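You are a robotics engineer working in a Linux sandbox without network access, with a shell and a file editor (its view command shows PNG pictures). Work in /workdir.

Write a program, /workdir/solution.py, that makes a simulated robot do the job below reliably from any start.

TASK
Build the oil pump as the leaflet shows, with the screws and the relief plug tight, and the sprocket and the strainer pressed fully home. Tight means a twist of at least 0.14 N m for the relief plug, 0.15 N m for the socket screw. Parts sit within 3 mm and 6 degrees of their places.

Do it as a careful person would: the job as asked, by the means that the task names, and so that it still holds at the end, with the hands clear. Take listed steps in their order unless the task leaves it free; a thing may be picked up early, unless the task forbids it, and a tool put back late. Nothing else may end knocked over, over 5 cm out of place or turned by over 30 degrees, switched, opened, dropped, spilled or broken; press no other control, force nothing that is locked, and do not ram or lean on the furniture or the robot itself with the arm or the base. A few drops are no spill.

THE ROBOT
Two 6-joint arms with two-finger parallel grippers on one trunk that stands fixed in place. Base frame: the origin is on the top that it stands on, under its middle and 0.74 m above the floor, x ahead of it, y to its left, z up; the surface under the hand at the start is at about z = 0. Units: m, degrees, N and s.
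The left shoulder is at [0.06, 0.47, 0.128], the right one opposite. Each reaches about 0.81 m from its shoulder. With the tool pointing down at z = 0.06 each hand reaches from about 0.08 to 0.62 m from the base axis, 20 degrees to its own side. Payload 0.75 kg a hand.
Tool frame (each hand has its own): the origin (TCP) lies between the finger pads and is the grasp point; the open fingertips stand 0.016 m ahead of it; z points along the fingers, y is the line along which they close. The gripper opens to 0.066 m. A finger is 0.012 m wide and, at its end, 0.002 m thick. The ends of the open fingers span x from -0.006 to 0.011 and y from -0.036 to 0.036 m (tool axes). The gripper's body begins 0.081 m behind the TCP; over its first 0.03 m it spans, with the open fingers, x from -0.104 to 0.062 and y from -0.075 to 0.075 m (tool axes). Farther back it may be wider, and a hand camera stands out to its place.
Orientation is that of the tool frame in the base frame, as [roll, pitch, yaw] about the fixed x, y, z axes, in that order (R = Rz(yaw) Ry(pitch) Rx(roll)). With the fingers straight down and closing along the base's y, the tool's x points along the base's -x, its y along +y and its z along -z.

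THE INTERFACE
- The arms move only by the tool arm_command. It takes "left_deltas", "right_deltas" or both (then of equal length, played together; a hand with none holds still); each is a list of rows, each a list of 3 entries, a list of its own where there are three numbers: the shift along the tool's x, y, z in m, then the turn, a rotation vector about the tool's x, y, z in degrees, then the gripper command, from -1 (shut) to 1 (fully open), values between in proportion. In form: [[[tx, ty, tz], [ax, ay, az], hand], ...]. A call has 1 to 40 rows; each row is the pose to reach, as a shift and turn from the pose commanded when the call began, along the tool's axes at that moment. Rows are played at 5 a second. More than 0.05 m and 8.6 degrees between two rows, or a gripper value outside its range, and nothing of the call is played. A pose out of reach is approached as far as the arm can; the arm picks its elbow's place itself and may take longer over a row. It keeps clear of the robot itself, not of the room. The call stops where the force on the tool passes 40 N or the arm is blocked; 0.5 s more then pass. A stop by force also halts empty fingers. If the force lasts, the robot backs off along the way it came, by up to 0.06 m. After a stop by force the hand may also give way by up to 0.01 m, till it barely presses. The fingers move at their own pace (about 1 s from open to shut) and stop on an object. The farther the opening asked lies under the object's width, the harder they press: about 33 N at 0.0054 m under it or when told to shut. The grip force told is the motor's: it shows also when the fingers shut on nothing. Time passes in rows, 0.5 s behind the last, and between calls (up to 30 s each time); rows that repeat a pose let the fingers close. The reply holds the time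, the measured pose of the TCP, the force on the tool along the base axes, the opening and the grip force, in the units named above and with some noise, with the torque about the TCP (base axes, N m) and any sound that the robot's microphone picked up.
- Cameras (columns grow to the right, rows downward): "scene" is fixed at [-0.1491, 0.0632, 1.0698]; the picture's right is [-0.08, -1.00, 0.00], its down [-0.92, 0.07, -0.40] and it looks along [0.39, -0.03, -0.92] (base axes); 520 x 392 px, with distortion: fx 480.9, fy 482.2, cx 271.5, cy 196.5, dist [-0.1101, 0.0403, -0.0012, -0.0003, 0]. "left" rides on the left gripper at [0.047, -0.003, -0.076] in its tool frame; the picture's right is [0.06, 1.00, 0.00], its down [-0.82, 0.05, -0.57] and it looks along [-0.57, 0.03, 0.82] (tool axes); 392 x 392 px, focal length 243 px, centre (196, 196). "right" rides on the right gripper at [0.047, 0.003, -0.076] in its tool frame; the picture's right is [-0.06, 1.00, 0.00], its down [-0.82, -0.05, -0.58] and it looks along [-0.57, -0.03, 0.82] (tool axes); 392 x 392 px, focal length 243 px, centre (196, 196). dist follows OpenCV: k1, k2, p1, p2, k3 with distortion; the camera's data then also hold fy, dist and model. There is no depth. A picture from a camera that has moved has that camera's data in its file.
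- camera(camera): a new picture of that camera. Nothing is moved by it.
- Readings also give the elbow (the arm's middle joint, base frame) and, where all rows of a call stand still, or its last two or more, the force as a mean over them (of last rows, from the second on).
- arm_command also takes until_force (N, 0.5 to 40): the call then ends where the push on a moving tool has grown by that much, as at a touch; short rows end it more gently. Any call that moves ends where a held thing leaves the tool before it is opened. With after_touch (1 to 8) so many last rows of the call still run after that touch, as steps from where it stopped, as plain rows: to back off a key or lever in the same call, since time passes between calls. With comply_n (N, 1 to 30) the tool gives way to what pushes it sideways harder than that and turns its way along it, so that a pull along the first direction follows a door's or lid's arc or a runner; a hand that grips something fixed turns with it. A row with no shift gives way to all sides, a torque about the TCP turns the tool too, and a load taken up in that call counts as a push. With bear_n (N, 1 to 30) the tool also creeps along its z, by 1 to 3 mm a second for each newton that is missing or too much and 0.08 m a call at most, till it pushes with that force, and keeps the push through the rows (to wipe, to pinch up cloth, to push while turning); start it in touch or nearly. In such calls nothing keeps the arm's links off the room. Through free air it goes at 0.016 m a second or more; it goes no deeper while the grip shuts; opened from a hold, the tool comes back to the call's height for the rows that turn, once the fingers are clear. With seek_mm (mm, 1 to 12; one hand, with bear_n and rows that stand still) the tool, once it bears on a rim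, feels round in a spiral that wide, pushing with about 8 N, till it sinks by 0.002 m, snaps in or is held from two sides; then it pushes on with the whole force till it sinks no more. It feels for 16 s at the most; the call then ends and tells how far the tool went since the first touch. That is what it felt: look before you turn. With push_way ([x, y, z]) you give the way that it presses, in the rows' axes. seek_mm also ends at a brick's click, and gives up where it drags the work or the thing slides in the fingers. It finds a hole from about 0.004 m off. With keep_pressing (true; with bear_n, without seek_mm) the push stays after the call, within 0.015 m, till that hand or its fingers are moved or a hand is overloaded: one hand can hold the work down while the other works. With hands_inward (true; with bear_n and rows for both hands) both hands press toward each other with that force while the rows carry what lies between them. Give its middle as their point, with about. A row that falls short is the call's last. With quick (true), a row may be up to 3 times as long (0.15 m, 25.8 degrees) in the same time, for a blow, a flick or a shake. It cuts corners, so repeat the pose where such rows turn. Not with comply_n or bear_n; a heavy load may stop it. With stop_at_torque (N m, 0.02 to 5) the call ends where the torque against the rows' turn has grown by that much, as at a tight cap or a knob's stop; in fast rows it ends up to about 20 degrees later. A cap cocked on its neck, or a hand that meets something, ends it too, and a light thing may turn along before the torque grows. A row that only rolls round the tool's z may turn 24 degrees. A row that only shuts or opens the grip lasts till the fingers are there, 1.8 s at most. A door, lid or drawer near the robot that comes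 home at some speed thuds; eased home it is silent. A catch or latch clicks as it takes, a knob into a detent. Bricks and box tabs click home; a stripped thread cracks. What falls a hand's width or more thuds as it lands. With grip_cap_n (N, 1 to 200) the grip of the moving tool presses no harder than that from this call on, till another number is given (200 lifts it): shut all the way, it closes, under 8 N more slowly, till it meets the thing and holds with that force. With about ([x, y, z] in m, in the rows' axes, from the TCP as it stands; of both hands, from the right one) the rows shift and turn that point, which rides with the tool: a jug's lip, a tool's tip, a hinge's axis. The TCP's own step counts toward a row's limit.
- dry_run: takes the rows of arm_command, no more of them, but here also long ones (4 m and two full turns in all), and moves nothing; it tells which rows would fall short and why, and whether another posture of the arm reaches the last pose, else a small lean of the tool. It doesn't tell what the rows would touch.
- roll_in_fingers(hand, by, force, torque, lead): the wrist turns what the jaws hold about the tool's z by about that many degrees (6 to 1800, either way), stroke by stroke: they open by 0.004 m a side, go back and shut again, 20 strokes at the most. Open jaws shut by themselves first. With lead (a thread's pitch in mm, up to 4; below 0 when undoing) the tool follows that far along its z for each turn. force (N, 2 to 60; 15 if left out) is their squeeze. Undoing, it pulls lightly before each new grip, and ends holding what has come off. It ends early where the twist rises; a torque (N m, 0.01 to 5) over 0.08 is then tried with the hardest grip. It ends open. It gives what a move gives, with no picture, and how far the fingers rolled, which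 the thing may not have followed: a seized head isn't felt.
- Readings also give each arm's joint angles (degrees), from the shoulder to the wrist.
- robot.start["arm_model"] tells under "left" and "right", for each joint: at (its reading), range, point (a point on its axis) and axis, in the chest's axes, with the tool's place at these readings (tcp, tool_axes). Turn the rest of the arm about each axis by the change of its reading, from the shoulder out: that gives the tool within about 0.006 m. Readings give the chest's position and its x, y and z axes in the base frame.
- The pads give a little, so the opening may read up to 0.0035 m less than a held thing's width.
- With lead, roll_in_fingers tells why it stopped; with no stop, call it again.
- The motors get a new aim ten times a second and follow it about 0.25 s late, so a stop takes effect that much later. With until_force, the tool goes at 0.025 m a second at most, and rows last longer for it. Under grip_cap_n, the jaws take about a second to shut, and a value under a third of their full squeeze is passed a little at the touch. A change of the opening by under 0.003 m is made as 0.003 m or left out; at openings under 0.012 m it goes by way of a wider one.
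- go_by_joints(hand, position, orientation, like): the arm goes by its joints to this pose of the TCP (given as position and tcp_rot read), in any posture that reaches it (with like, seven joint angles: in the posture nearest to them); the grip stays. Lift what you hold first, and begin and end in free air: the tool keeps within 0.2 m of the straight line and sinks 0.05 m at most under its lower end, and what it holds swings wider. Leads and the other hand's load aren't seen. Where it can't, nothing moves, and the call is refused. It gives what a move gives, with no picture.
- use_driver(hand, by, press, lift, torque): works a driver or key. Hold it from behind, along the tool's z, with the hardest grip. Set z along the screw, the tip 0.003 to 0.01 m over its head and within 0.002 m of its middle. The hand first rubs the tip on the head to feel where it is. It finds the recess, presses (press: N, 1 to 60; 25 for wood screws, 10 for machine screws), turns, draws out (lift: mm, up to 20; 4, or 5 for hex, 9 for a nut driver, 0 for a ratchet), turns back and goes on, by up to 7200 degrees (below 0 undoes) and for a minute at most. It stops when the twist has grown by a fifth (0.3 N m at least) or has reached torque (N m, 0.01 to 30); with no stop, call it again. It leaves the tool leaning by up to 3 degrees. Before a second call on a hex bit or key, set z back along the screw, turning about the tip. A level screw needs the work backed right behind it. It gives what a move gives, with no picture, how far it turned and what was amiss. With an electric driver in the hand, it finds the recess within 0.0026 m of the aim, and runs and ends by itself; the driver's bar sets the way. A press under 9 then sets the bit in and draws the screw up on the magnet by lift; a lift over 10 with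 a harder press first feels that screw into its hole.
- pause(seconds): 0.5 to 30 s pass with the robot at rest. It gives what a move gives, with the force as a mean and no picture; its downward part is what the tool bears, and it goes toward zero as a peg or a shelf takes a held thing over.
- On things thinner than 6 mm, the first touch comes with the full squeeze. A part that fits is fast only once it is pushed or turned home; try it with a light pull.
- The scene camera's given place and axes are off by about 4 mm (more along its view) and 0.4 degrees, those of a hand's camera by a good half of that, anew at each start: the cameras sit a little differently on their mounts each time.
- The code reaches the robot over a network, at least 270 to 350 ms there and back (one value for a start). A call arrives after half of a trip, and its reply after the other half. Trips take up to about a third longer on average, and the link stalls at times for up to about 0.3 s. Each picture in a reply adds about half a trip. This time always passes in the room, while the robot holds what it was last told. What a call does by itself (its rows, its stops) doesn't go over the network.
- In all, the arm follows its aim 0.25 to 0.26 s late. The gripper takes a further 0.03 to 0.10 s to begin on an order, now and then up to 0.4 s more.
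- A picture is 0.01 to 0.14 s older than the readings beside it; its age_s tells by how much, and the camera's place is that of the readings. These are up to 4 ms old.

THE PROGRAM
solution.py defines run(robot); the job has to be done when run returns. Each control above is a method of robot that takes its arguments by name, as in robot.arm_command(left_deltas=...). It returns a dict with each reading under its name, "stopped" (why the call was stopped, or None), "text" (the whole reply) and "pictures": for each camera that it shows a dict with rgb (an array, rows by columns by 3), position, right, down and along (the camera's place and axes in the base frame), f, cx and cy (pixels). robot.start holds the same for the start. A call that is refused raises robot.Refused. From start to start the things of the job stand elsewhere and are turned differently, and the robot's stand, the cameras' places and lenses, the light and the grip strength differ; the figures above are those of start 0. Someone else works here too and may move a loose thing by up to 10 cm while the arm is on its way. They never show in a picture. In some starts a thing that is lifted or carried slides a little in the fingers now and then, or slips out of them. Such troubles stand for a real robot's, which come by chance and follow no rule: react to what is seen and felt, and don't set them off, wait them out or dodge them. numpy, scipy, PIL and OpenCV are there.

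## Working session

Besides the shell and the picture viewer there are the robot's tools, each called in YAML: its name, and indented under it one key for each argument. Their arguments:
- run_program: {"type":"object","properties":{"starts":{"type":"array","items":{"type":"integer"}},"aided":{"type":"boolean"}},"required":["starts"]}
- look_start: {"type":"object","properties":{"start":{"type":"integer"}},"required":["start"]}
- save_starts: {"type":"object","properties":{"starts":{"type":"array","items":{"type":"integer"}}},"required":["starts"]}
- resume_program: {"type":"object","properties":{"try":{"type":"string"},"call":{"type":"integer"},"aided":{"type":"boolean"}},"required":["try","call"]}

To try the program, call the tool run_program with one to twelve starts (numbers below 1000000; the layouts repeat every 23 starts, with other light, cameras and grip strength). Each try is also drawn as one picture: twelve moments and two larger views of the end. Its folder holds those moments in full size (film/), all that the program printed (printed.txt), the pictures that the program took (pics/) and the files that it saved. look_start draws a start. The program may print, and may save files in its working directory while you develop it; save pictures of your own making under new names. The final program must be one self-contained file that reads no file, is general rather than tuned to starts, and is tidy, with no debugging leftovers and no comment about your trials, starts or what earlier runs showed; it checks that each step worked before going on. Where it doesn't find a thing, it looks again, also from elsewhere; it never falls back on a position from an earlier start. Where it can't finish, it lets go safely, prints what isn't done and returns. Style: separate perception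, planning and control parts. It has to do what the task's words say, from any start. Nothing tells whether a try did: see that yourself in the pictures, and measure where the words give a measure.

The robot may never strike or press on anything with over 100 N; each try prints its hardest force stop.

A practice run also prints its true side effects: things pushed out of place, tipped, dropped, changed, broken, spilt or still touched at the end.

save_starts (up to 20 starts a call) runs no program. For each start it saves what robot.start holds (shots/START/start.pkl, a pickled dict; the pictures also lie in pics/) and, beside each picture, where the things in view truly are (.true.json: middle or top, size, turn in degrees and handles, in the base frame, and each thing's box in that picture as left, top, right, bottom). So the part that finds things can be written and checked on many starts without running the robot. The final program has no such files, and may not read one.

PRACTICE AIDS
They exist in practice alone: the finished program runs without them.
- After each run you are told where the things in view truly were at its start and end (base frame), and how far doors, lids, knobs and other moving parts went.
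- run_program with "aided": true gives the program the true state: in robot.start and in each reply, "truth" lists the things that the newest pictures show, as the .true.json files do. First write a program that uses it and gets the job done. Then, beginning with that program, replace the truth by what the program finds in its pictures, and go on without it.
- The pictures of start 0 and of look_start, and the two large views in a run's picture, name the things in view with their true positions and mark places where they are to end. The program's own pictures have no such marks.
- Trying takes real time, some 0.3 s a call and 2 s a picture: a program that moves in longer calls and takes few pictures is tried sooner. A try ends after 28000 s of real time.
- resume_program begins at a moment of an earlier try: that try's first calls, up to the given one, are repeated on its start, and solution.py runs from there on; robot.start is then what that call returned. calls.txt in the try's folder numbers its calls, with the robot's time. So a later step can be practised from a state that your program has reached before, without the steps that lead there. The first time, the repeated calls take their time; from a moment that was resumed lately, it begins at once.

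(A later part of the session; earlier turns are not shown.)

run_program:
  starts: [75,88,100,101,102,126,104,105,106,107,108,109]
  aided: true

```text
start 75: the program ran to its end; ended at 1966 s after 987 calls; force stops 0; side effects: none; picture: runs/062_start75/film.png
truly, at the start (base frame, m): idler pin middle [0.3, 0.295, 0.023], turned -90.0 degrees; drive gear middle [0.3, 0.349, 0.05], turned -90.0 degrees; idler gear middle [0.189, 0.471, 0.012], turned -116.0 degrees; relief piston middle [0.275, -0.104, 0.015], turned -90.0 degrees; relief spring middle [0.275, -0.14, 0.015], turned -90.0 degrees; pump cover middle [0.294, 0.493, 0.014], turned -105.0 degrees; shaft seal middle [0.076, -0.243, 0.005], turned -107.0 degrees; relief plug middle [0.225, -0.178, 0.019], turned -90.0 degrees; chain sprocket middle [0.304, -0.313, 0.009], turned -113.0 degrees; oil strainer middle [0.21, 0.35, 0.044], turned -90.0 degrees; socket screw middle [0.207, -0.14, 0.018], turned -90.0 degrees; socket screw middle [0.207, -0.104, 0.018], turned -90.0 degrees; socket screw middle [0.241, -0.14, 0.018], turned -90.0 degrees; socket screw middle [0.241, -0.104, 0.018], turned -90.0 degrees; hex key middle [0.307, -0.178, 0.07], turned -90.0 degrees; leaflet middle [0.504, 0.2, 0.133], turned -78.0 degrees
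truly, at the end (base frame, m): drive gear middle [0.255, 0.11, 0.06], turned -120.0 degrees; pump cover middle [0.255, 0.095, 0.066], turned -90.0 degrees; relief plug middle [0.255, 0.017, 0.068], turned -103.0 degrees; chain sprocket middle [0.255, 0.111, 0.098], turned -180.0 degrees; oil strainer middle [0.255, 0.173, 0.078], turned -120.0 degrees; socket screw middle [0.226, 0.14, 0.056], turned -64.0 degrees; socket screw middle [0.284, 0.05, 0.056], turned -93.0 degrees; socket screw middle [0.226, 0.05, 0.056], turned -169.0 degrees; hex key middle [0.307, -0.178, 0.07], turned -90.0 degrees; leaflet middle [0.504, 0.2, 0.133], turned -78.0 degrees
The relief plug is tightened with 0.28 N m.
The screw 1 is tightened with 0.27 N m.
The screw 2 is tightened with 0.26 N m.
The screw 3 is tightened with 0.25 N m.
The screw 4 is tightened with 0.25 N m.
The oil pump is built.

start 88: the program ran to its end; ended at 2057 s after 1014 calls; force stops 0; side effects: none; picture: runs/062_start88/film.png
truly, at the start (base frame, m): idler pin middle [0.3, 0.295, 0.023], turned -90.0 degrees; drive gear middle [0.3, 0.349, 0.05], turned -90.0 degrees; idler gear middle [0.213, 0.431, 0.012], turned -76.0 degrees; relief piston middle [0.275, -0.104, 0.015], turned -90.0 degrees; relief spring middle [0.275, -0.14, 0.015], turned -90.0 degrees; pump cover middle [0.318, 0.508, 0.014], turned -69.0 degrees; shaft seal middle [0.112, -0.218, 0.005], turned -99.0 degrees; relief plug middle [0.225, -0.178, 0.019], turned -90.0 degrees; chain sprocket middle [0.303, -0.288, 0.009], turned -94.0 degrees; oil strainer middle [0.21, 0.35, 0.044], turned -90.0 degrees; socket screw middle [0.207, -0.14, 0.018], turned -90.0 degrees; socket screw middle [0.207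, -0.104, 0.018], turned -90.0 degrees; socket screw middle [0.241, -0.14, 0.018], turned -90.0 degrees; socket screw middle [0.241, -0.104, 0.018], turned -90.0 degrees; hex key middle [0.307, -0.178, 0.07], turned -90.0 degrees; leaflet middle [0.512, 0.116, 0.133], turned -97.0 degrees
truly, at the end (base frame, m): drive gear middle [0.255, 0.11, 0.06], turned -119.0 degrees; pump cover middle [0.255, 0.094, 0.066], turned -90.0 degrees; relief plug middle [0.255, 0.017, 0.068], turned -105.0 degrees; chain sprocket middle [0.255, 0.111, 0.098], turned -160.0 degrees; oil strainer middle [0.255, 0.173, 0.078], turned -105.0 degrees; socket screw middle [0.226, 0.14, 0.056], turned -66.0 degrees; socket screw middle [0.284, 0.05, 0.056], turned -59.0 degrees; socket screw middle [0.226, 0.05, 0.056], turned 162.0 degrees; hex key middle [0.307, -0.178, 0.07], turned -90.0 degrees; leaflet middle [0.512, 0.116, 0.133], turned -97.0 degrees
The relief plug is tightened with 0.31 N m.
The screw 1 is tightened with 0.27 N m.
The screw 2 is tightened with 0.28 N m.
The screw 3 is tightened with 0.25 N m.
The screw 4 is tightened with 0.28 N m.
The oil pump is built.

start 100: the program ran to its end; ended at 1891 s after 966 calls; force stops 0; side effects: none; picture: runs/062_start100/film.png
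truly, at the start (base frame, m): idler pin middle [0.25, 0.245, 0.023], turned -90.0 degrees; drive gear middle [0.25, 0.299, 0.05], turned -90.0 degrees; idler gear middle [0.013, 0.303, 0.012], turned -94.0 degrees; pump cover middle [0.257, 0.43, 0.014], turned -87.0 degrees; shaft seal middle [0.016, -0.243, 0.005], turned -68.0 degrees; relief plug middle [0.175, -0.228, 0.019], turned -90.0 degrees; chain sprocket middle [0.069, -0.326, 0.009], turned -73.0 degrees; oil strainer middle [0.16, 0.3, 0.044], turned -90.0 degrees; hex key middle [0.257, -0.228, 0.07], turned -90.0 degrees
truly, at the end (base frame, m): pump cover middle [0.205, 0.045, 0.066], turned -90.0 degrees; dowel middle [0.174, 0.061, 0.053], turned -1.0 degrees; relief plug middle [0.205, -0.033, 0.068], turned 179.0 degrees; chain sprocket middle [0.205, 0.061, 0.098], turned 24.0 degrees; oil strainer middle [0.205, 0.123, 0.078], turned -91.0 degrees; socket screw middle [0.176, 0.09, 0.056], turned 55.0 degrees; socket screw middle [0.234, 0.0, 0.056], turned -35.0 degrees; hex key middle [0.257, -0.228, 0.07], turned -90.0 degrees; leaflet middle [0.416, 0.068, 0.133], turned -83.0 degrees
The relief plug is tightened with 0.42 N m.
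The screw 1 is tightened with 0.30 N m.
The screw 2 is tightened with 0.29 N m.
The screw 3 is tightened with 0.30 N m.
The screw 4 is tightened with 0.29 N m.
The oil pump is built.

start 101: the program ran to its end; ended at 1878 s after 935 calls; force stops 0; side effects: none; picture: runs/062_start101/film.png
truly, at the start (base frame, m): idler pin middle [0.3, 0.295, 0.023], turned -90.0 degrees; drive gear middle [0.3, 0.349, 0.05], turned -90.0 degrees; idler gear middle [0.195, 0.49, 0.012], turned -65.0 degrees; relief piston middle [0.275, -0.104, 0.015], turned -90.0 degrees; relief spring middle [0.275, -0.14, 0.015], turned -90.0 degrees; pump cover middle [0.373, 0.47, 0.014], turned -86.0 degrees; shaft seal middle [0.229, -0.233, 0.005], turned -94.0 degrees; relief plug middle [0.225, -0.178, 0.019], turned -90.0 degrees; chain sprocket middle [0.292, -0.307, 0.009], turned -117.0 degrees; oil strainer middle [0.21, 0.35, 0.044], turned -90.0 degrees; socket screw middle [0.207, -0.14, 0.018], turned -90.0 degrees; socket screw middle [0.207, -0.104, 0.018], turned -90.0 degrees; socket screw middle [0.241, -0.14, 0.018], turned -90.0 degrees; socket screw middle [0.241, -0.104, 0.018], turned -90.0 degrees; hex key middle [0.307, -0.178, 0.07], turned -90.0 degrees; leaflet middle [0.469, 0.099, 0.133], turned -83.0 degrees
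truly, at the end (base frame, m): drive gear middle [0.255, 0.11, 0.06], turned -117.0 degrees; pump cover middle [0.255, 0.095, 0.066], turned -90.0 degrees; relief plug middle [0.255, 0.017, 0.068], turned -91.0 degrees; chain sprocket middle [0.255, 0.111, 0.098], turned 180.0 degrees; oil strainer middle [0.255, 0.173, 0.078], turned -105.0 degrees; socket screw middle [0.226, 0.14, 0.056], turned -12.0 degrees; socket screw middle [0.284, 0.05, 0.056], turned -72.0 degrees; socket screw middle [0.226, 0.05, 0.056], turned -165.0 degrees; hex key middle [0.307, -0.178, 0.07], turned -90.0 degrees; leaflet middle [0.469, 0.099, 0.133], turned -83.0 degrees
The relief plug is tightened with 0.43 N m.
The screw 1 is tightened with 0.24 N m.
The screw 2 is tightened with 0.26 N m.
The screw 3 is tightened with 0.28 N m.
The screw 4 is tightened with 0.31 N m.
The oil pump is built.

start 102: the program ran to its end; ended at 1847 s after 920 calls; force stops 1, the hardest at 40 N; side effects: none; picture: runs/062_start102/film.png
truly, at the start (base frame, m): idler pin middle [0.3, 0.295, 0.023], turned -90.0 degrees; drive gear middle [0.3, 0.349, 0.05], turned -90.0 degrees; idler gear middle [0.25, 0.49, 0.012], turned -119.0 degrees; relief piston middle [0.275, -0.104, 0.015], turned -90.0 degrees; relief spring middle [0.275, -0.14, 0.015], turned -90.0 degrees; pump cover middle [0.359, 0.479, 0.014], turned -105.0 degrees; shaft seal middle [0.049, -0.214, 0.005], turned -100.0 degrees; relief plug middle [0.225, -0.178, 0.019], turned -90.0 degrees; chain sprocket middle [0.368, -0.254, 0.009], turned -99.0 degrees; oil strainer middle [0.21, 0.35, 0.044], turned -90.0 degrees; socket screw middle [0.207, -0.14, 0.018], turned -90.0 degrees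; socket screw middle [0.207, -0.104, 0.018], turned -90.0 degrees; socket screw middle [0.241, -0.14, 0.018], turned -90.0 degrees; socket screw middle [0.241, -0.104, 0.018], turned -90.0 degrees; hex key middle [0.307, -0.178, 0.07], turned -90.0 degrees; leaflet middle [0.526, 0.022, 0.133], turned -91.0 degrees
truly, at the end (base frame, m): drive gear middle [0.255, 0.11, 0.06], turned -119.0 degrees; pump cover middle [0.255, 0.095, 0.066], turned -90.0 degrees; relief plug middle [0.255, 0.017, 0.068], turned 94.0 degrees; chain sprocket middle [0.255, 0.111, 0.098], turned -145.0 degrees; oil strainer middle [0.255, 0.173, 0.078], turned -105.0 degrees; socket screw middle [0.226, 0.14, 0.056], turned -36.0 degrees; socket screw middle [0.284, 0.14, 0.056], turned 12.0 degrees; socket screw middle [0.284, 0.05, 0.056], turned -42.0 degrees; socket screw middle [0.226, 0.05, 0.056], turned -156.0 degrees; hex key middle [0.307, -0.178, 0.07], turned -90.0 degrees
The relief plug is tightened with 0.27 N m.
The screw 1 is tightened with 0.27 N m.
The screw 2 is tightened with 0.26 N m.
The screw 3 is tightened with 0.31 N m.
The screw 4 is tightened with 0.27 N m.
The oil pump is built.

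start 126: the program ran to its end; ended at 2086 s after 1092 calls; force stops 0; side effects: none; picture: runs/062_start126/film.png
truly, at the start (base frame, m): idler pin middle [0.25, 0.245, 0.023], turned -90.0 degrees; drive gear middle [0.25, 0.299, 0.05], turned -90.0 degrees; idler gear middle [0.081, 0.341, 0.012], turned -53.0 degrees; relief piston middle [0.225, -0.154, 0.015], turned -90.0 degrees; relief spring middle [0.225, -0.19, 0.015], turned -90.0 degrees; pump cover middle [0.367, 0.373, 0.014], turned -126.0 degrees; shaft seal middle [0.103, -0.206, 0.005], turned -120.0 degrees; relief plug middle [0.175, -0.228, 0.019], turned -90.0 degrees; chain sprocket middle [0.245, -0.343, 0.009], turned -104.0 degrees; oil strainer middle [0.16, 0.3, 0.044], turned -90.0 degrees; socket screw middle [0.157, -0.19, 0.018], turned -90.0 degrees; socket screw middle [0.157, -0.154, 0.018], turned -90.0 degrees; socket screw middle [0.191, -0.19, 0.018], turned -90.0 degrees; socket screw middle [0.191, -0.154, 0.018], turned -90.0 degrees; hex key middle [0.257, -0.228, 0.07], turned -90.0 degrees
truly, at the end (base frame, m): drive gear middle [0.205, 0.061, 0.06], turned -117.0 degrees; pump cover middle [0.205, 0.045, 0.066], turned -90.0 degrees; dowel middle [0.174, 0.061, 0.053], turned 0.0 degrees; relief plug middle [0.205, -0.033, 0.068], turned 179.0 degrees; chain sprocket middle [0.205, 0.061, 0.098], turned -100.0 degrees; oil strainer middle [0.205, 0.123, 0.078], turned -105.0 degrees; socket screw middle [0.176, 0.09, 0.056], turned 51.0 degrees; socket screw middle [0.234, 0.0, 0.056], turned -46.0 degrees; socket screw middle [0.176, 0.0, 0.056], turned -143.0 degrees; hex key middle [0.257, -0.228, 0.07], turned -90.0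 degrees; leaflet middle [0.46, 0.018, 0.133], turned -106.0 degrees
The relief plug is tightened with 0.40 N m.
The screw 1 is tightened with 0.29 N m.
The screw 2 is tightened with 0.32 N m.
The screw 3 is tightened with 0.28 N m.
The screw 4 is tightened with 0.27 N m.
The oil pump is built.

start 104: the program ran to its end; ended at 1979 s after 988 calls; force stops 0; side effects: none; picture: runs/062_start104/film.png
truly, at the start (base frame, m): idler pin middle [0.3, 0.295, 0.023], turned -90.0 degrees; drive gear middle [0.3, 0.349, 0.05], turned -90.0 degrees; idler gear middle [0.3, 0.475, 0.012], turned -99.0 degrees; relief piston middle [0.275, -0.104, 0.015], turned -90.0 degrees; relief spring middle [0.275, -0.14, 0.015], turned -90.0 degrees; pump cover middle [0.404, 0.431, 0.014], turned -122.0 degrees; shaft seal middle [0.111, -0.249, 0.005], turned -117.0 degrees; relief plug middle [0.225, -0.178, 0.019], turned -90.0 degrees; chain sprocket middle [0.249, -0.29, 0.009], turned -113.0 degrees; oil strainer middle [0.21, 0.35, 0.044], turned -90.0 degrees; socket screw middle [0.207, -0.14, 0.018], turned -90.0 degrees; socket screw middle [0.207, -0.104, 0.018], turned -90.0 degrees; socket screw middle [0.241, -0.14, 0.018], turned -90.0 degrees; socket screw middle [0.241, -0.104, 0.018], turned -90.0 degrees; hex key middle [0.307, -0.178, 0.07], turned -90.0 degrees; leaflet middle [0.528, 0.099, 0.133], turned -104.0 degrees
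truly, at the end (base frame, m): drive gear middle [0.255, 0.11, 0.06], turned -119.0 degrees; pump cover middle [0.255, 0.095, 0.066], turned -90.0 degrees; relief plug middle [0.255, 0.017, 0.068], turned -140.0 degrees; chain sprocket middle [0.255, 0.111, 0.098], turned -150.0 degrees; oil strainer middle [0.255, 0.173, 0.078], turned -105.0 degrees; socket screw middle [0.226, 0.14, 0.056], turned -66.0 degrees; socket screw middle [0.284, 0.05, 0.056], turned -46.0 degrees; socket screw middle [0.226, 0.05, 0.056], turned -109.0 degrees; hex key middle [0.307, -0.178, 0.07], turned -90.0 degrees; leaflet middle [0.528, 0.099, 0.133], turned -104.0 degrees
The relief plug is tightened with 0.29 N m.
The screw 1 is tightened with 0.24 N m.
The screw 2 is tightened with 0.26 N m.
The screw 3 is tightened with 0.25 N m.
The screw 4 is tightened with 0.28 N m.
The oil pump is built.

start 105: the program ran to its end; ended at 2321 s after 1155 calls; force stops 1, the hardest at 50 N; side effects: none; picture: runs/062_start105/film.png
truly, at the start (base frame, m): idler pin middle [0.3, 0.295, 0.023], turned -90.0 degrees; drive gear middle [0.3, 0.35, 0.05], turned -90.0 degrees; idler gear middle [0.062, 0.328, 0.012], turned -116.0 degrees; pump cover middle [0.273, 0.481, 0.014], turned -95.0 degrees; shaft seal middle [0.117, -0.217, 0.005], turned -101.0 degrees; relief plug middle [0.225, -0.178, 0.019], turned -90.0 degrees; chain sprocket middle [0.372, -0.307, 0.009], turned -85.0 degrees; oil strainer middle [0.21, 0.35, 0.044], turned -90.0 degrees; hex key middle [0.307, -0.178, 0.07], turned -90.0 degrees; leaflet middle [0.534, 0.052, 0.133], turned -81.0 degrees
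truly, at the end (base frame, m): drive gear middle [0.255, 0.111, 0.06], turned -119.0 degrees; pump cover middle [0.255, 0.095, 0.066], turned -90.0 degrees; relief plug middle [0.255, 0.017, 0.068], turned -86.0 degrees; chain sprocket middle [0.255, 0.111, 0.098], turned 175.0 degrees; oil strainer middle [0.255, 0.173, 0.078], turned -105.0 degrees; socket screw middle [0.226, 0.14, 0.056], turned -66.0 degrees; socket screw middle [0.284, 0.05, 0.056], turned -96.0 degrees; hex key middle [0.307, -0.178, 0.07], turned -90.0 degrees
The relief plug is tightened with 0.29 N m.
The screw 1 is tightened with 0.29 N m.
The screw 2 is tightened with 0.24 N m.
The screw 3 is tightened with 0.24 N m.
The screw 4 is tightened with 0.24 N m.
The oil pump is built.

start 106: the program ran to its end; ended at 1881 s after 933 calls; force stops 0; side effects: none; picture: runs/062_start106/film.png
truly, at the start (base frame, m): idler pin middle [0.3, 0.295, 0.023], turned -90.0 degrees; drive gear middle [0.3, 0.349, 0.05], turned -90.0 degrees; idler gear middle [0.204, 0.437, 0.012], turned -129.0 degrees; relief piston middle [0.275, -0.104, 0.015], turned -90.0 degrees; relief spring middle [0.275, -0.14, 0.015], turned -90.0 degrees; pump cover middle [0.335, 0.472, 0.014], turned -87.0 degrees; shaft seal middle [0.224, -0.269, 0.005], turned -125.0 degrees; relief plug middle [0.225, -0.178, 0.019], turned -90.0 degrees; chain sprocket middle [0.32, -0.284, 0.009], turned -73.0 degrees; oil strainer middle [0.21, 0.35, 0.044], turned -90.0 degrees; hex key middle [0.307, -0.178, 0.07], turned -90.0 degrees; leaflet middle [0.522, 0.026, 0.133], turned -86.0 degrees
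truly, at the end (base frame, m): drive gear middle [0.255, 0.111, 0.06], turned -119.0 degrees; pump cover middle [0.255, 0.095, 0.066], turned -90.0 degrees; relief plug middle [0.255, 0.017, 0.068], turned 103.0 degrees; chain sprocket middle [0.255, 0.111, 0.098], turned 160.0 degrees; oil strainer middle [0.255, 0.173, 0.078], turned -105.0 degrees; socket screw middle [0.226, 0.14, 0.056], turned -35.0 degrees; socket screw middle [0.284, 0.05, 0.056], turned 81.0 degrees; hex key middle [0.307, -0.178, 0.07], turned -90.0 degrees
The relief plug is tightened with 0.33 N m.
The screw 1 is tightened with 0.27 N m.
The screw 2 is tightened with 0.27 N m.
The screw 3 is tightened with 0.26 N m.
The screw 4 is tightened with 0.27 N m.
The oil pump is built.

start 107: the program ran to its end; ended at 1777 s after 869 calls; force stops 1, the hardest at 40 N; side effects: none; picture: runs/062_start107/film.png
truly, at the start (base frame, m): idler pin middle [0.25, 0.245, 0.023], turned -90.0 degrees; drive gear middle [0.25, 0.3, 0.05], turned -90.0 degrees; idler gear middle [0.051, 0.302, 0.012], turned -69.0 degrees; relief piston middle [0.225, -0.154, 0.015], turned -90.0 degrees; pump cover middle [0.283, 0.411, 0.014], turned -88.0 degrees; shaft seal middle [0.106, -0.321, 0.005], turned -76.0 degrees; relief plug middle [0.175, -0.228, 0.019], turned -90.0 degrees; chain sprocket middle [0.21, -0.361, 0.009], turned -95.0 degrees; oil strainer middle [0.16, 0.3, 0.044], turned -90.0 degrees; hex key middle [0.257, -0.228, 0.07], turned -90.0 degrees
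truly, at the end (base frame, m): drive gear middle [0.205, 0.061, 0.06], turned -121.0 degrees; pump cover middle [0.205, 0.045, 0.066], turned -90.0 degrees; relief plug middle [0.205, -0.033, 0.068], turned 138.0 degrees; chain sprocket middle [0.205, 0.061, 0.098], turned 50.0 degrees; oil strainer middle [0.205, 0.123, 0.078], turned -91.0 degrees; socket screw middle [0.176, 0.09, 0.056], turned 52.0 degrees; socket screw middle [0.234, 0.0, 0.056], turned -80.0 degrees; hex key middle [0.257, -0.228, 0.07], turned -90.0 degrees; leaflet middle [0.405, 0.043, 0.133], turned -92.0 degrees
The relief plug is tightened with 0.27 N m.
The screw 1 is tightened with 0.27 N m.
The screw 2 is tightened with 0.28 N m.
The screw 3 is tightened with 0.31 N m.
The screw 4 is tightened with 0.26 N m.
The oil pump is built.

start 108: the program ran to its end; ended at 1989 s after 948 calls; force stops 0; side effects: none; picture: runs/062_start108/film.png
truly, at the start (base frame, m): idler pin middle [0.3, 0.295, 0.023], turned -90.0 degrees; drive gear middle [0.3, 0.349, 0.05], turned -90.0 degrees; idler gear middle [0.186, 0.454, 0.012], turned -90.0 degrees; relief piston middle [0.275, -0.104, 0.015], turned -90.0 degrees; relief spring middle [0.275, -0.14, 0.015], turned -90.0 degrees; pump cover middle [0.319, 0.474, 0.014], turned -64.0 degrees; shaft seal middle [0.145, -0.242, 0.005], turned -64.0 degrees; relief plug middle [0.225, -0.178, 0.019], turned -90.0 degrees; chain sprocket middle [0.251, -0.312, 0.009], turned -91.0 degrees; oil strainer middle [0.21, 0.35, 0.044], turned -90.0 degrees; socket screw middle [0.207, -0.14, 0.018], turned -90.0 degrees; socket screw middle [0.207, -0.104, 0.018], turned -90.0 degrees; socket screw middle [0.241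, -0.14, 0.018], turned -90.0 degrees; socket screw middle [0.241, -0.104, 0.018], turned -90.0 degrees; hex key middle [0.307, -0.178, 0.07], turned -90.0 degrees; leaflet middle [0.499, 0.071, 0.133], turned -79.0 degrees
truly, at the end (base frame, m): drive gear middle [0.255, 0.111, 0.06], turned -119.0 degrees; pump cover middle [0.255, 0.095, 0.066], turned -90.0 degrees; relief plug middle [0.255, 0.017, 0.068], turned 112.0 degrees; chain sprocket middle [0.255, 0.111, 0.098], turned 155.0 degrees; oil strainer middle [0.255, 0.173, 0.078], turned -120.0 degrees; socket screw middle [0.226, 0.14, 0.056], turned -20.0 degrees; socket screw middle [0.284, 0.14, 0.056], turned 41.0 degrees; socket screw middle [0.284, 0.05, 0.056], turned 80.0 degrees; socket screw middle [0.226, 0.05, 0.056], turned 175.0 degrees; hex key middle [0.307, -0.178, 0.07], turned -90.0 degrees; leaflet middle [0.499, 0.071, 0.133], turned -79.0 degrees
The relief plug is tightened with 0.25 N m.
The screw 1 is tightened with 0.33 N m.
The screw 2 is tightened with 0.31 N m.
The screw 3 is tightened with 0.27 N m.
The screw 4 is tightened with 0.26 N m.
The oil pump is built.

start 109: the program ran to its end; ended at 2032 s after 1007 calls; force stops 0; side effects: none; picture: runs/062_start109/film.png
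truly, at the start (base frame, m): idler pin middle [0.3, 0.295, 0.023], turned -90.0 degrees; drive gear middle [0.3, 0.35, 0.05], turned -90.0 degrees; idler gear middle [0.067, 0.317, 0.012], turned -70.0 degrees; relief piston middle [0.275, -0.104, 0.015], turned -90.0 degrees; relief spring middle [0.275, -0.14, 0.015], turned -90.0 degrees; pump cover middle [0.283, 0.504, 0.014], turned -89.0 degrees; shaft seal middle [0.1, -0.186, 0.005], turned -114.0 degrees; relief plug middle [0.225, -0.178, 0.019], turned -90.0 degrees; chain sprocket middle [0.377, -0.266, 0.009], turned -96.0 degrees; oil strainer middle [0.21, 0.35, 0.044], turned -90.0 degrees; socket screw middle [0.207, -0.14, 0.018], turned -90.0 degrees; socket screw middle [0.207, -0.104, 0.018], turned -90.0 degrees; socket screw middle [0.241, -0.14, 0.018], turned -90.0 degrees; socket screw middle [0.241, -0.104, 0.018], turned -90.0 degrees; hex key middle [0.307, -0.178, 0.07], turned -90.0 degrees; leaflet middle [0.502, 0.145, 0.133], turned -73.0 degrees
truly, at the end (base frame, m): drive gear middle [0.255, 0.111, 0.06], turned -118.0 degrees; pump cover middle [0.255, 0.095, 0.066], turned -90.0 degrees; dowel middle [0.224, 0.111, 0.053], turned -4.0 degrees; relief plug middle [0.255, 0.017, 0.068], turned 105.0 degrees; chain sprocket middle [0.255, 0.111, 0.098], turned 155.0 degrees; oil strainer middle [0.255, 0.173, 0.078], turned -105.0 degrees; socket screw middle [0.226, 0.14, 0.056], turned -62.0 degrees; socket screw middle [0.284, 0.14, 0.056], turned 13.0 degrees; socket screw middle [0.284, 0.05, 0.056], turned -48.0 degrees; socket screw middle [0.226, 0.05, 0.056], turned 160.0 degrees; hex key middle [0.307, -0.178, 0.07], turned -90.0 degrees; leaflet middle [0.502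, 0.145, 0.133], turned -73.0 degrees
The relief plug is tightened with 0.28 N m.
The screw 1 is tightened with 0.25 N m.
The screw 2 is tightened with 0.24 N m.
The screw 3 is tightened with 0.28 N m.
The screw 4 is tightened with 0.27 N m.
The oil pump is built.
```

```bash
cd /workdir && python dev/ok.py 062; grep -H -E "TROUBLE|REFUSED" runs/062_start*/log.txt | cut -c1-220; echo; grep -H -E " ! " runs/062_start*/log.txt | grep -i -E "force|40|50" | grep -v "stop_at_torque" | cut -c1-260 | head -30
```

```text
062_start100  | heard ['snap', 'snap']
062_start101  | heard ['snap', 'snap']
062_start102  | heard ['snap', 'snap']
062_start104  | heard ['snap', 'snap']
062_start105  | heard ['snap', 'snap']
062_start106  | heard ['snap', 'snap']
062_start107 dowel:[0. 0. 0.] t3 | heard ['snap', 'snap']
062_start108  | heard ['snap', 'snap']
062_start109  | heard ['snap', 'snap']
062_start126  | heard ['snap', 'snap']
062_start75  | heard ['snap', 'snap']
062_start88 dowel:[0. 0. 0.] t3 | heard ['snap', 'snap']
runs/062_start100/log.txt: 864   1691 TROUBLE the right arm finds no free way ['fit', 'insert', 'travel', 'route']
runs/062_start100/log.txt: 866   1697 TROUBLE the right arm finds no free way ['fit', 'insert', 'travel', 'route']
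runs/062_start102/log.txt: 273    525 TROUBLE the right arm was stopped: stopped in row 3 (right hand): the force on the tool passed its limit at 40 N (the readings are from after the stop); the commanded p ['fit', 'inse
runs/062_start105/log.txt: 231    420 TROUBLE the left arm was stopped: stopped in row 3 (left hand): the force on the tool passed its limit at 50 N (the readings are from after the stop); the commanded pos ['fit', 'pres
runs/062_start105/log.txt: 445    838 TROUBLE the left arm was stopped: stopped in row 8 (left hand): the held thing left the tool; the commanded pose is now the measured one ['fit', 'fetch', 'pick', 'close_on', 'rise', 
runs/062_start105/log.txt:1050   2088 TROUBLE the sprocket can't be taken ['fit', 'fetch', 'plan']
runs/062_start107/log.txt: 158    310 TROUBLE the left arm was stopped: stopped in row 3 (left hand): the force on the tool passed its limit at 40 N (the readings are from after the stop); the commanded pos ['fit', 'pres
runs/062_start109/log.txt: 234    455 TROUBLE the dowel 2 doesn't go in ['fit', 'insert', 'enter']
runs/062_start126/log.txt: 890   1673 TROUBLE the right arm finds no free way ['fit', 'insert', 'travel', 'route']
runs/062_start126/log.txt: 892   1678 TROUBLE the right arm finds no free way ['fit', 'insert', 'travel', 'route']
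runs/062_start88/log.txt: 261    509 TROUBLE the relief piston stays 6.8 mm over its place ['fit', 'press_home']

runs/062_start100/log.txt: 902   1775     ! right {'bear_n': 6, 'seek_mm': 3, 'push_way': [-0.23379213342860689, -0.005384359203840764, 0.9722716940356043]} stopped in row 2 (right hand): it sank and bears again, or is held from two sides; the commanded pose i
runs/062_start102/log.txt: 272    524     ! right {} stopped in row 3 (right hand): the force on the tool passed its limit at 40 N (the readings are from after the stop); the commanded pose is now the measured one 
runs/062_start102/log.txt: 823   1662     ! right {'bear_n': 6, 'seek_mm': 3, 'push_way': [-0.40490605588830003, 0.0030769826128231297, 0.9143531145476461]} stopped in row 2 (right hand): it sank and bears again, or is held from two sides; the commanded pose i
runs/062_start102/log.txt: 882   1778     ! right {} None heard: snap stops so far: 1, the hardest at 40 N
runs/062_start102/log.txt: 913   1834     ! left {} None heard: snap stops so far: 1, the hardest at 40 N
runs/062_start104/log.txt: 864   1738     ! right {'bear_n': 6, 'seek_mm': 3, 'push_way': [-0.4085330204343007, 0.006460667468962445, 0.9127206752291099]} stopped in row 2 (right hand): it sank and bears again, or is held from two sides; the commanded pose is 
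runs/062_start105/log.txt: 230    419     ! left {} stopped in row 3 (left hand): the force on the tool passed its limit at 50 N (the readings are from after the stop); the commanded pose is now the measured one 
runs/062_start105/log.txt:1025   2038     ! right {'bear_n': 6, 'seek_mm': 3, 'push_way': [-0.3965416236449306, 0.007501149196721358, 0.9179860965601655]} None the right tool went since the first touch: [-0.0009, -0.0012, -0.0025] stops so far: 1, the hardest 
runs/062_start105/log.txt:1120   2257     ! left {} None heard: snap stops so far: 1, the hardest at 50 N
runs/062_start105/log.txt:1149   2309     ! left {} None heard: snap stops so far: 1, the hardest at 50 N
runs/062_start106/log.txt: 820   1658     ! right {'bear_n': 6, 'seek_mm': 3, 'push_way': [-0.39803975059208196, -0.0020744317088319786, 0.9173658232579185]} None the right tool went since the first touch: [-0.0005, -0.0028, -0.0055]
runs/062_start107/log.txt: 157    309     ! left {} stopped in row 3 (left hand): the force on the tool passed its limit at 40 N (the readings are from after the stop); the commanded pose is now the measured one 
runs/062_start107/log.txt: 195    395     ! left {'bear_n': 6, 'seek_mm': 3} None the left tool went since the first touch: [0.0006, -0.0002, -0.0071] stops so far: 1, the hardest at 40 N
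runs/062_start107/log.txt: 766   1584     ! right {'bear_n': 6, 'seek_mm': 3, 'push_way': [-0.24767170257680426, 0.01204093071116363, 0.9687691901223511]} stopped in row 2 (right hand): it sank and bears again, or is held from two sides; the commanded pose is 
runs/062_start107/log.txt: 831   1708     ! left {} None heard: snap stops so far: 1, the hardest at 40 N
runs/062_start107/log.txt: 863   1765     ! left {} None heard: snap stops so far: 1, the hardest at 40 N
runs/062_start108/log.txt: 842   1773     ! right {'bear_n': 6, 'seek_mm': 3, 'push_way': [-0.40752412797169624, 0.004222697785376294, 0.9131846768010965]} None the right tool went since the first touch: [-0.0005, -0.0009, -0.0039]
runs/062_start126/log.txt: 926   1757     ! right {'bear_n': 6, 'seek_mm': 3, 'push_way': [-0.23314505632938204, -0.007960210009276896, 0.9724093879461354]} stopped in row 2 (right hand): it sank and bears again, or is held from two sides; the commanded pose i
runs/062_start126/log.txt: 936   1785     ! right {'bear_n': 6, 'seek_mm': 3, 'push_way': [-0.23497832074371375, -0.0014080026765277119, 0.9719995917226133]} stopped in row 2 (right hand): it sank and bears again, or is held from two sides; the commanded pose 
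runs/062_start126/log.txt: 966   1853     ! right {'bear_n': 6, 'seek_mm': 3, 'push_way': [-0.22182309972621422, 0.0048538998693174375, 0.9750748443498642]} None the right tool went since the first touch: [0.0002, -0.0003, -0.0038]
```

```bash
cd /workdir && awk '$1>=850 && $1<=905' runs/062_start100/log.txt | cut -c1-230; echo ------; awk '$1>=215 && $1<=250' runs/062_start105/log.txt | cut -c1-230; echo -----; awk '$1>=262 && $1<=290' runs/062_start102/log.txt | cut -c1-230
```

```text
 850   1665     dry [180.   -13.99 -54.89] right hand would fall short: row 7 (row 7: the arm would meet the robot's body; short by 0.013 m and 1.0 degre
 852   1665     dry [180.   -14.   -99.89] every row is in reach
 853   1665 sprocket right cost 6.54 tool [180.   -14.   -99.89] turn 105.0 tilt 0.0
 853   1665     route 1 1.51
 854   1671     route 7 1.56
 856   1676   look#131 (0.87, 88) [-1.17  0.07  0.18  0.11  0.03  0.02] 
 856   1676   scan sprocket [0.76, 0.21, 0.21] [  72.86 -329.07] true-believed [ 1.56  1.68 -0.11] yaw -73.0 (7.6) tilt 0 z [0.0, 0.018]
 858   1679   look#132 (0.71, 122) [-0.42  0.06 -0.56  0.05 -0.03  0.02] 
 858   1679       sprocket 0.71 77 [ 0.26  0.02  0.02 -0.01 -0.   -0.1 ] z 0.06 true-believed [ 1.3   1.66 -0.13] yaw -73.0 (7.5) tilt 0 z [0.0, 0.018]
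 859   1681     line_up 1 [ 0.24  0.05  0.   -0.1   0.02  0.04]
 860   1683     line_up 0 [ 0.09  0.12  0.    0.04 -0.11 -0.11]
 861   1685   gripped sprocket 25.4 moved [-0.02 -0.03 -0.    0.09  0.02 -0.01]
 864   1691     route 18 -0.23
 864   1691 TROUBLE the right arm finds no free way ['fit', 'insert', 'travel', 'route']
 866   1697     route 18 -0.23
 866   1697 TROUBLE the right arm finds no free way ['fit', 'insert', 'travel', 'route']
 868   1701     route 4 1.35
 870   1707   look#133 (0.74, 51) [-1.03 -0.02 -0.43  0.01  0.12  0.15] true-believed [1.09 0.89 0.26] yaw -156.0 (-75.2) tilt 0 z [0.024, 0.043]
 872   1711     line_up 1 [-0.28  0.31  0.   -0.23 -0.04  0.72]
 874   1715   DOWN [ 0.84  1.65  1.82  0.39 -0.27 -0.05] F [0.3 0.7 1.6] open 25.4
 877   1720 sprocket right cost 4.09 tool [180.   -14.   179.87] turn 105.0 tilt 0.0
 877   1720     route 1 1.75
 879   1722   look#134 (0.71, 121) [ 0.75  0.09 -1.29 -0.01 -0.47 -0.01] 
 879   1722   scan sprocket [0.83, 0.1, 0.09] [  61.52 -118.69] true-believed [ 0.83  1.24 -0.13] yaw -156.0 (4.2) tilt 0 z [0.0, 0.018]
 881   1726   look#135 (0.68, 134) [-0.6  -0.32 -0.19 -0.    0.02 -0.08] 
 881   1726       sprocket 0.67 74 [-0.82  0.01 -0.11 -0.   -0.   -0.13] z -0.13 true-believed [ 1.65  1.23 -0.01] yaw -156.0 (-76.0) tilt 0 z [0.0, 0.018]
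 881   1726     line_up 0 [-0.39  0.98  0.   -0.01  0.03 -0.01]
 882   1728     line_up 0 [ 0.25 -0.01  0.    0.08 -0.04 -0.01]
 883   1730   gripped sprocket 25.4 moved [ 0.21 -0.01  0.16 -0.01  0.09  0.09]
 886   1736     route 18 0.67
 889   1748   look#136 (0.85, 486) [ 0.74  0.2   0.21 -0.15  0.14  0.03] true-believed [-0.85  0.41 -2.  ] yaw 25.0 (104.7) tilt 1 z [0.129, 0.147]
 889   1748   grasp#137 0.62 60 [-0.64 -0.03  0.06  0.02  0.16 -0.03]
 891   1751   look#138 (0.81, 459) [-0.08 -0.01 -0.08 -0.04  0.02 -0.05] true-believed [-0.24 -0.25  0.98] yaw 25.0 (105.0) tilt 1 z [0.106, 0.125]
 891   1751   grasp#139 0.66 63 [-0.18 -0.03  0.23  0.   -0.24  0.  ]
 899   1765     line_up 8 [ 0.21 -0.83  0.   -0.37 -0.38 -0.81]
 900   1767   dipped 106.0 [ 0.25  0.71 -3.46 -0.21  0.47  0.73] F [1.7 9.2 4.2] open 25.4
 901   1769   dipped again 106.0 [ 0.12  0.13 -3.59 -0.35  0.56  0.68] F [-1.3 -4.8 -2.1] open 25.4
 902   1775     ! right {'bear_n': 6, 'seek_mm': 3, 'push_way': [-0.23379213342860689, -0.005384359203840764, 0.9722716940356043]} stopped in row 2 (right hand): it sank and bears again, or is held from two sides; the commanded po
 903   1776   sought 106.0 [  0.19   0.77 -17.38   0.51  -0.03   1.16] F [-0.2  3.7 -0.4] open 25.4
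 904   1778   lowered 89.3 [ 0.11 -0.03  1.1   0.16  0.02 -0.47] F [ 0.6  2.6 -0.6] open 25.4
 905   1780   pressed 4 89.3 [ 0.06 -0.15 -0.82  0.06  0.08 -0.19] F [1.3 6.5 4.2] open 25.4
------
 216    394   look#45 (0.89, 564) [-0.03  0.1   0.07 -0.01 -0.06  0.03] 
 216    394   measured dowel 2 [(0.31, 1.3), (0.54, 8.2), (0.58, 9.5), (0.58, 10.2)] true-believed [ 0.15 -0.84 -4.77] yaw -118.0 (-14.9) tilt 6 z [0.046, 0.071]
 216    394     route 1 1.96
 219    398   look#46 (0.87, 557) [-0.02 -0.02  0.01  0.   -0.02 -0.01] 
 222    404     line_up 2 [-0.43  0.46  0.    0.24 -0.15 -0.31]
 225    410   tips 6 [ 1.24  1.43  5.76  0.41 -0.02  0.27] F [-0.2 -0.3 13.8] False
 226    412   tips 14 [ 1.22  1.65  5.73  0.03 -0.25  0.26] F [-2.1  4.  19.3] False
 227    414   tips 22 [ 2.25  2.77  5.03  0.07 -0.24  0.29] F [-1.4  4.1 34.5] False
 228    416   tips 27 [ 2.05  2.87  4.61  0.13 -0.2   0.28] F [-5.8 10.3 31.9] False
 229    418   tips 31 [ 1.86  2.87  4.1   0.09 -0.1   0.37] F [-3.8  7.5 37.2] False
 230    419     ! left {} stopped in row 3 (left hand): the force on the tool passed its limit at 50 N (the readings are from after the stop); the commanded pose is now the measured one 
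 231    420 TROUBLE the left arm was stopped: stopped in row 3 (left hand): the force on the tool passed its limit at 50 N (the readings are from after the stop); the commanded pos ['fit', 'press_home', 'press_home', 'press_on', '
 235    427   look#47 (0.89, 705) [-0.08  0.04 -0.43  0.05  0.    0.01] 
 235    427   measured dowel 2 [(0.5, 1.5), (0.56, 3.3), (0.61, 5.3), (0.52, 9.7)] true-believed [ 0.01 -0.35 -5.55] yaw -118.0 (-14.8) tilt 3 z [0.041, 0.065]
 235    427     route 1 4.89
 238    431   look#48 (0.87, 549) [ 0.25 -0.15  0.35 -0.    0.02 -0.04] 
 242    439     line_up 3 [ 0.11 -0.15  0.    0.19 -0.14 -0.29]
 246    446   tips 6 [ 0.97  0.86  0.62  0.07 -0.19  0.24] F [0.1 1.1 6.8] False
 247    448   tips 14 [ 0.97  0.86  0.62  0.07 -0.19  0.24] F [ 0.6  0.7 14.9] False
 248    450   tips 22 [ 0.97  0.86  0.62  0.07 -0.19  0.24] F [-1.3  2.6 22.3] False
 249    452   tips 27 [ 0.99  0.86  0.53  0.   -0.19  0.15] F [ 0.2 -0.4 30.2] False
-----
 264    508     route 2 1.05
 267    516   look#62 (0.79, 619) [-0.08  0.42 -0.48 -0.21 -0.1  -0.05] true-believed [-0.66  0.11  0.03] yaw 105.0 (135.0) tilt 1 z [0.086, 0.107]
 267    516   grasp#63 0.55 16 [ 0.12 -0.01 -0.05  0.   -0.02 -0.02]
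 269    518   look#64 (0.77, 440) [-0.56 -0.79 -0.08 -0.15  0.03 -0.  ] true-believed [-0.61  0.09  0.23] yaw 106.0 (134.9) tilt 1 z [0.064, 0.084]
 269    518   grasp#65 0.62 18 [ 0.12 -0.01 -0.05  0.01 -0.01 -0.03]
 270    521     line_up 1 [-0.36 -0.09  0.   -0.1   0.09  0.15]
 271    523   dipped 63.5 [-0.2  -0.71 -1.41 -0.46  0.08 -0.17] F [-5.9 -9.6 -5.2] open 22.8
 272    524     ! right {} stopped in row 3 (right hand): the force on the tool passed its limit at 40 N (the readings are from after the stop); the commanded pose is now the measured one 
 273    525 TROUBLE the right arm was stopped: stopped in row 3 (right hand): the force on the tool passed its limit at 40 N (the readings are from after the stop); the commanded p ['fit', 'insert', 'lower', 'sink', 'move', 'follo
 275    530     route 1 1.56
 277    532   look#66 (0.81, 651) [ 0.22  0.26  0.05  0.06 -0.02  0.01] true-believed [-0.47 -0.19 -0.01] yaw 106.0 (135.0) tilt 2 z [0.088, 0.109]
 277    532   grasp#67 0.69 20 [ 0.4  -0.01  0.01  0.07 -0.08 -0.06]
 279    535   look#68 (0.8, 479) [ 0.23  0.77 -0.23  0.1  -0.02 -0.03] true-believed [ 0.48 -0.28  0.12] yaw 107.0 (135.2) tilt 2 z [0.064, 0.085]
 279    535   grasp#69 0.86 25 [ 0.03  0.01 -0.03  0.13  0.   -0.08]
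 280    537     line_up 1 [ 0.09 -0.36  0.   -0.06  0.22 -0.82]
 281    540   dipped 63.5 [ 0.1   0.54 -0.82  0.01 -0.13  0.95] F [ 0.  -0.6 -0.7] open 22.8
 282    542   lowered 62 [ 0.11  0.53  0.65  0.29 -0.18  0.02] F [ 0.2  1.3 -2.2] open 22.8
 283    544   pressed 4 62 [ 0.17  0.54  0.64  0.31 -0.12  0.  ] F [-0.9  0.7  5.4] open 22.8
 284    545   pressed 8 62 [ 0.17  0.52  0.46  0.02 -0.05  0.09] F [-4.9 -7.1  6.1] open 22.8
 288    551   look#70 (0.81, 761) [-0.15 -0.36  0.31  0.    0.08  0.07] 
 288    551   measured relief plug [(0.81, 1.0), (0.81, 2.1)] true-believed [-0.31 -0.22 -0.52] yaw 106.0 (136.2) tilt 0 z [0.062, 0.082]
 288    551 CHECKPOINT 11 fit the relief plug call 288
 288    551     route 1 4.77
 289    556     stroke ...................................................................
 289    556     route 1 2.57
```

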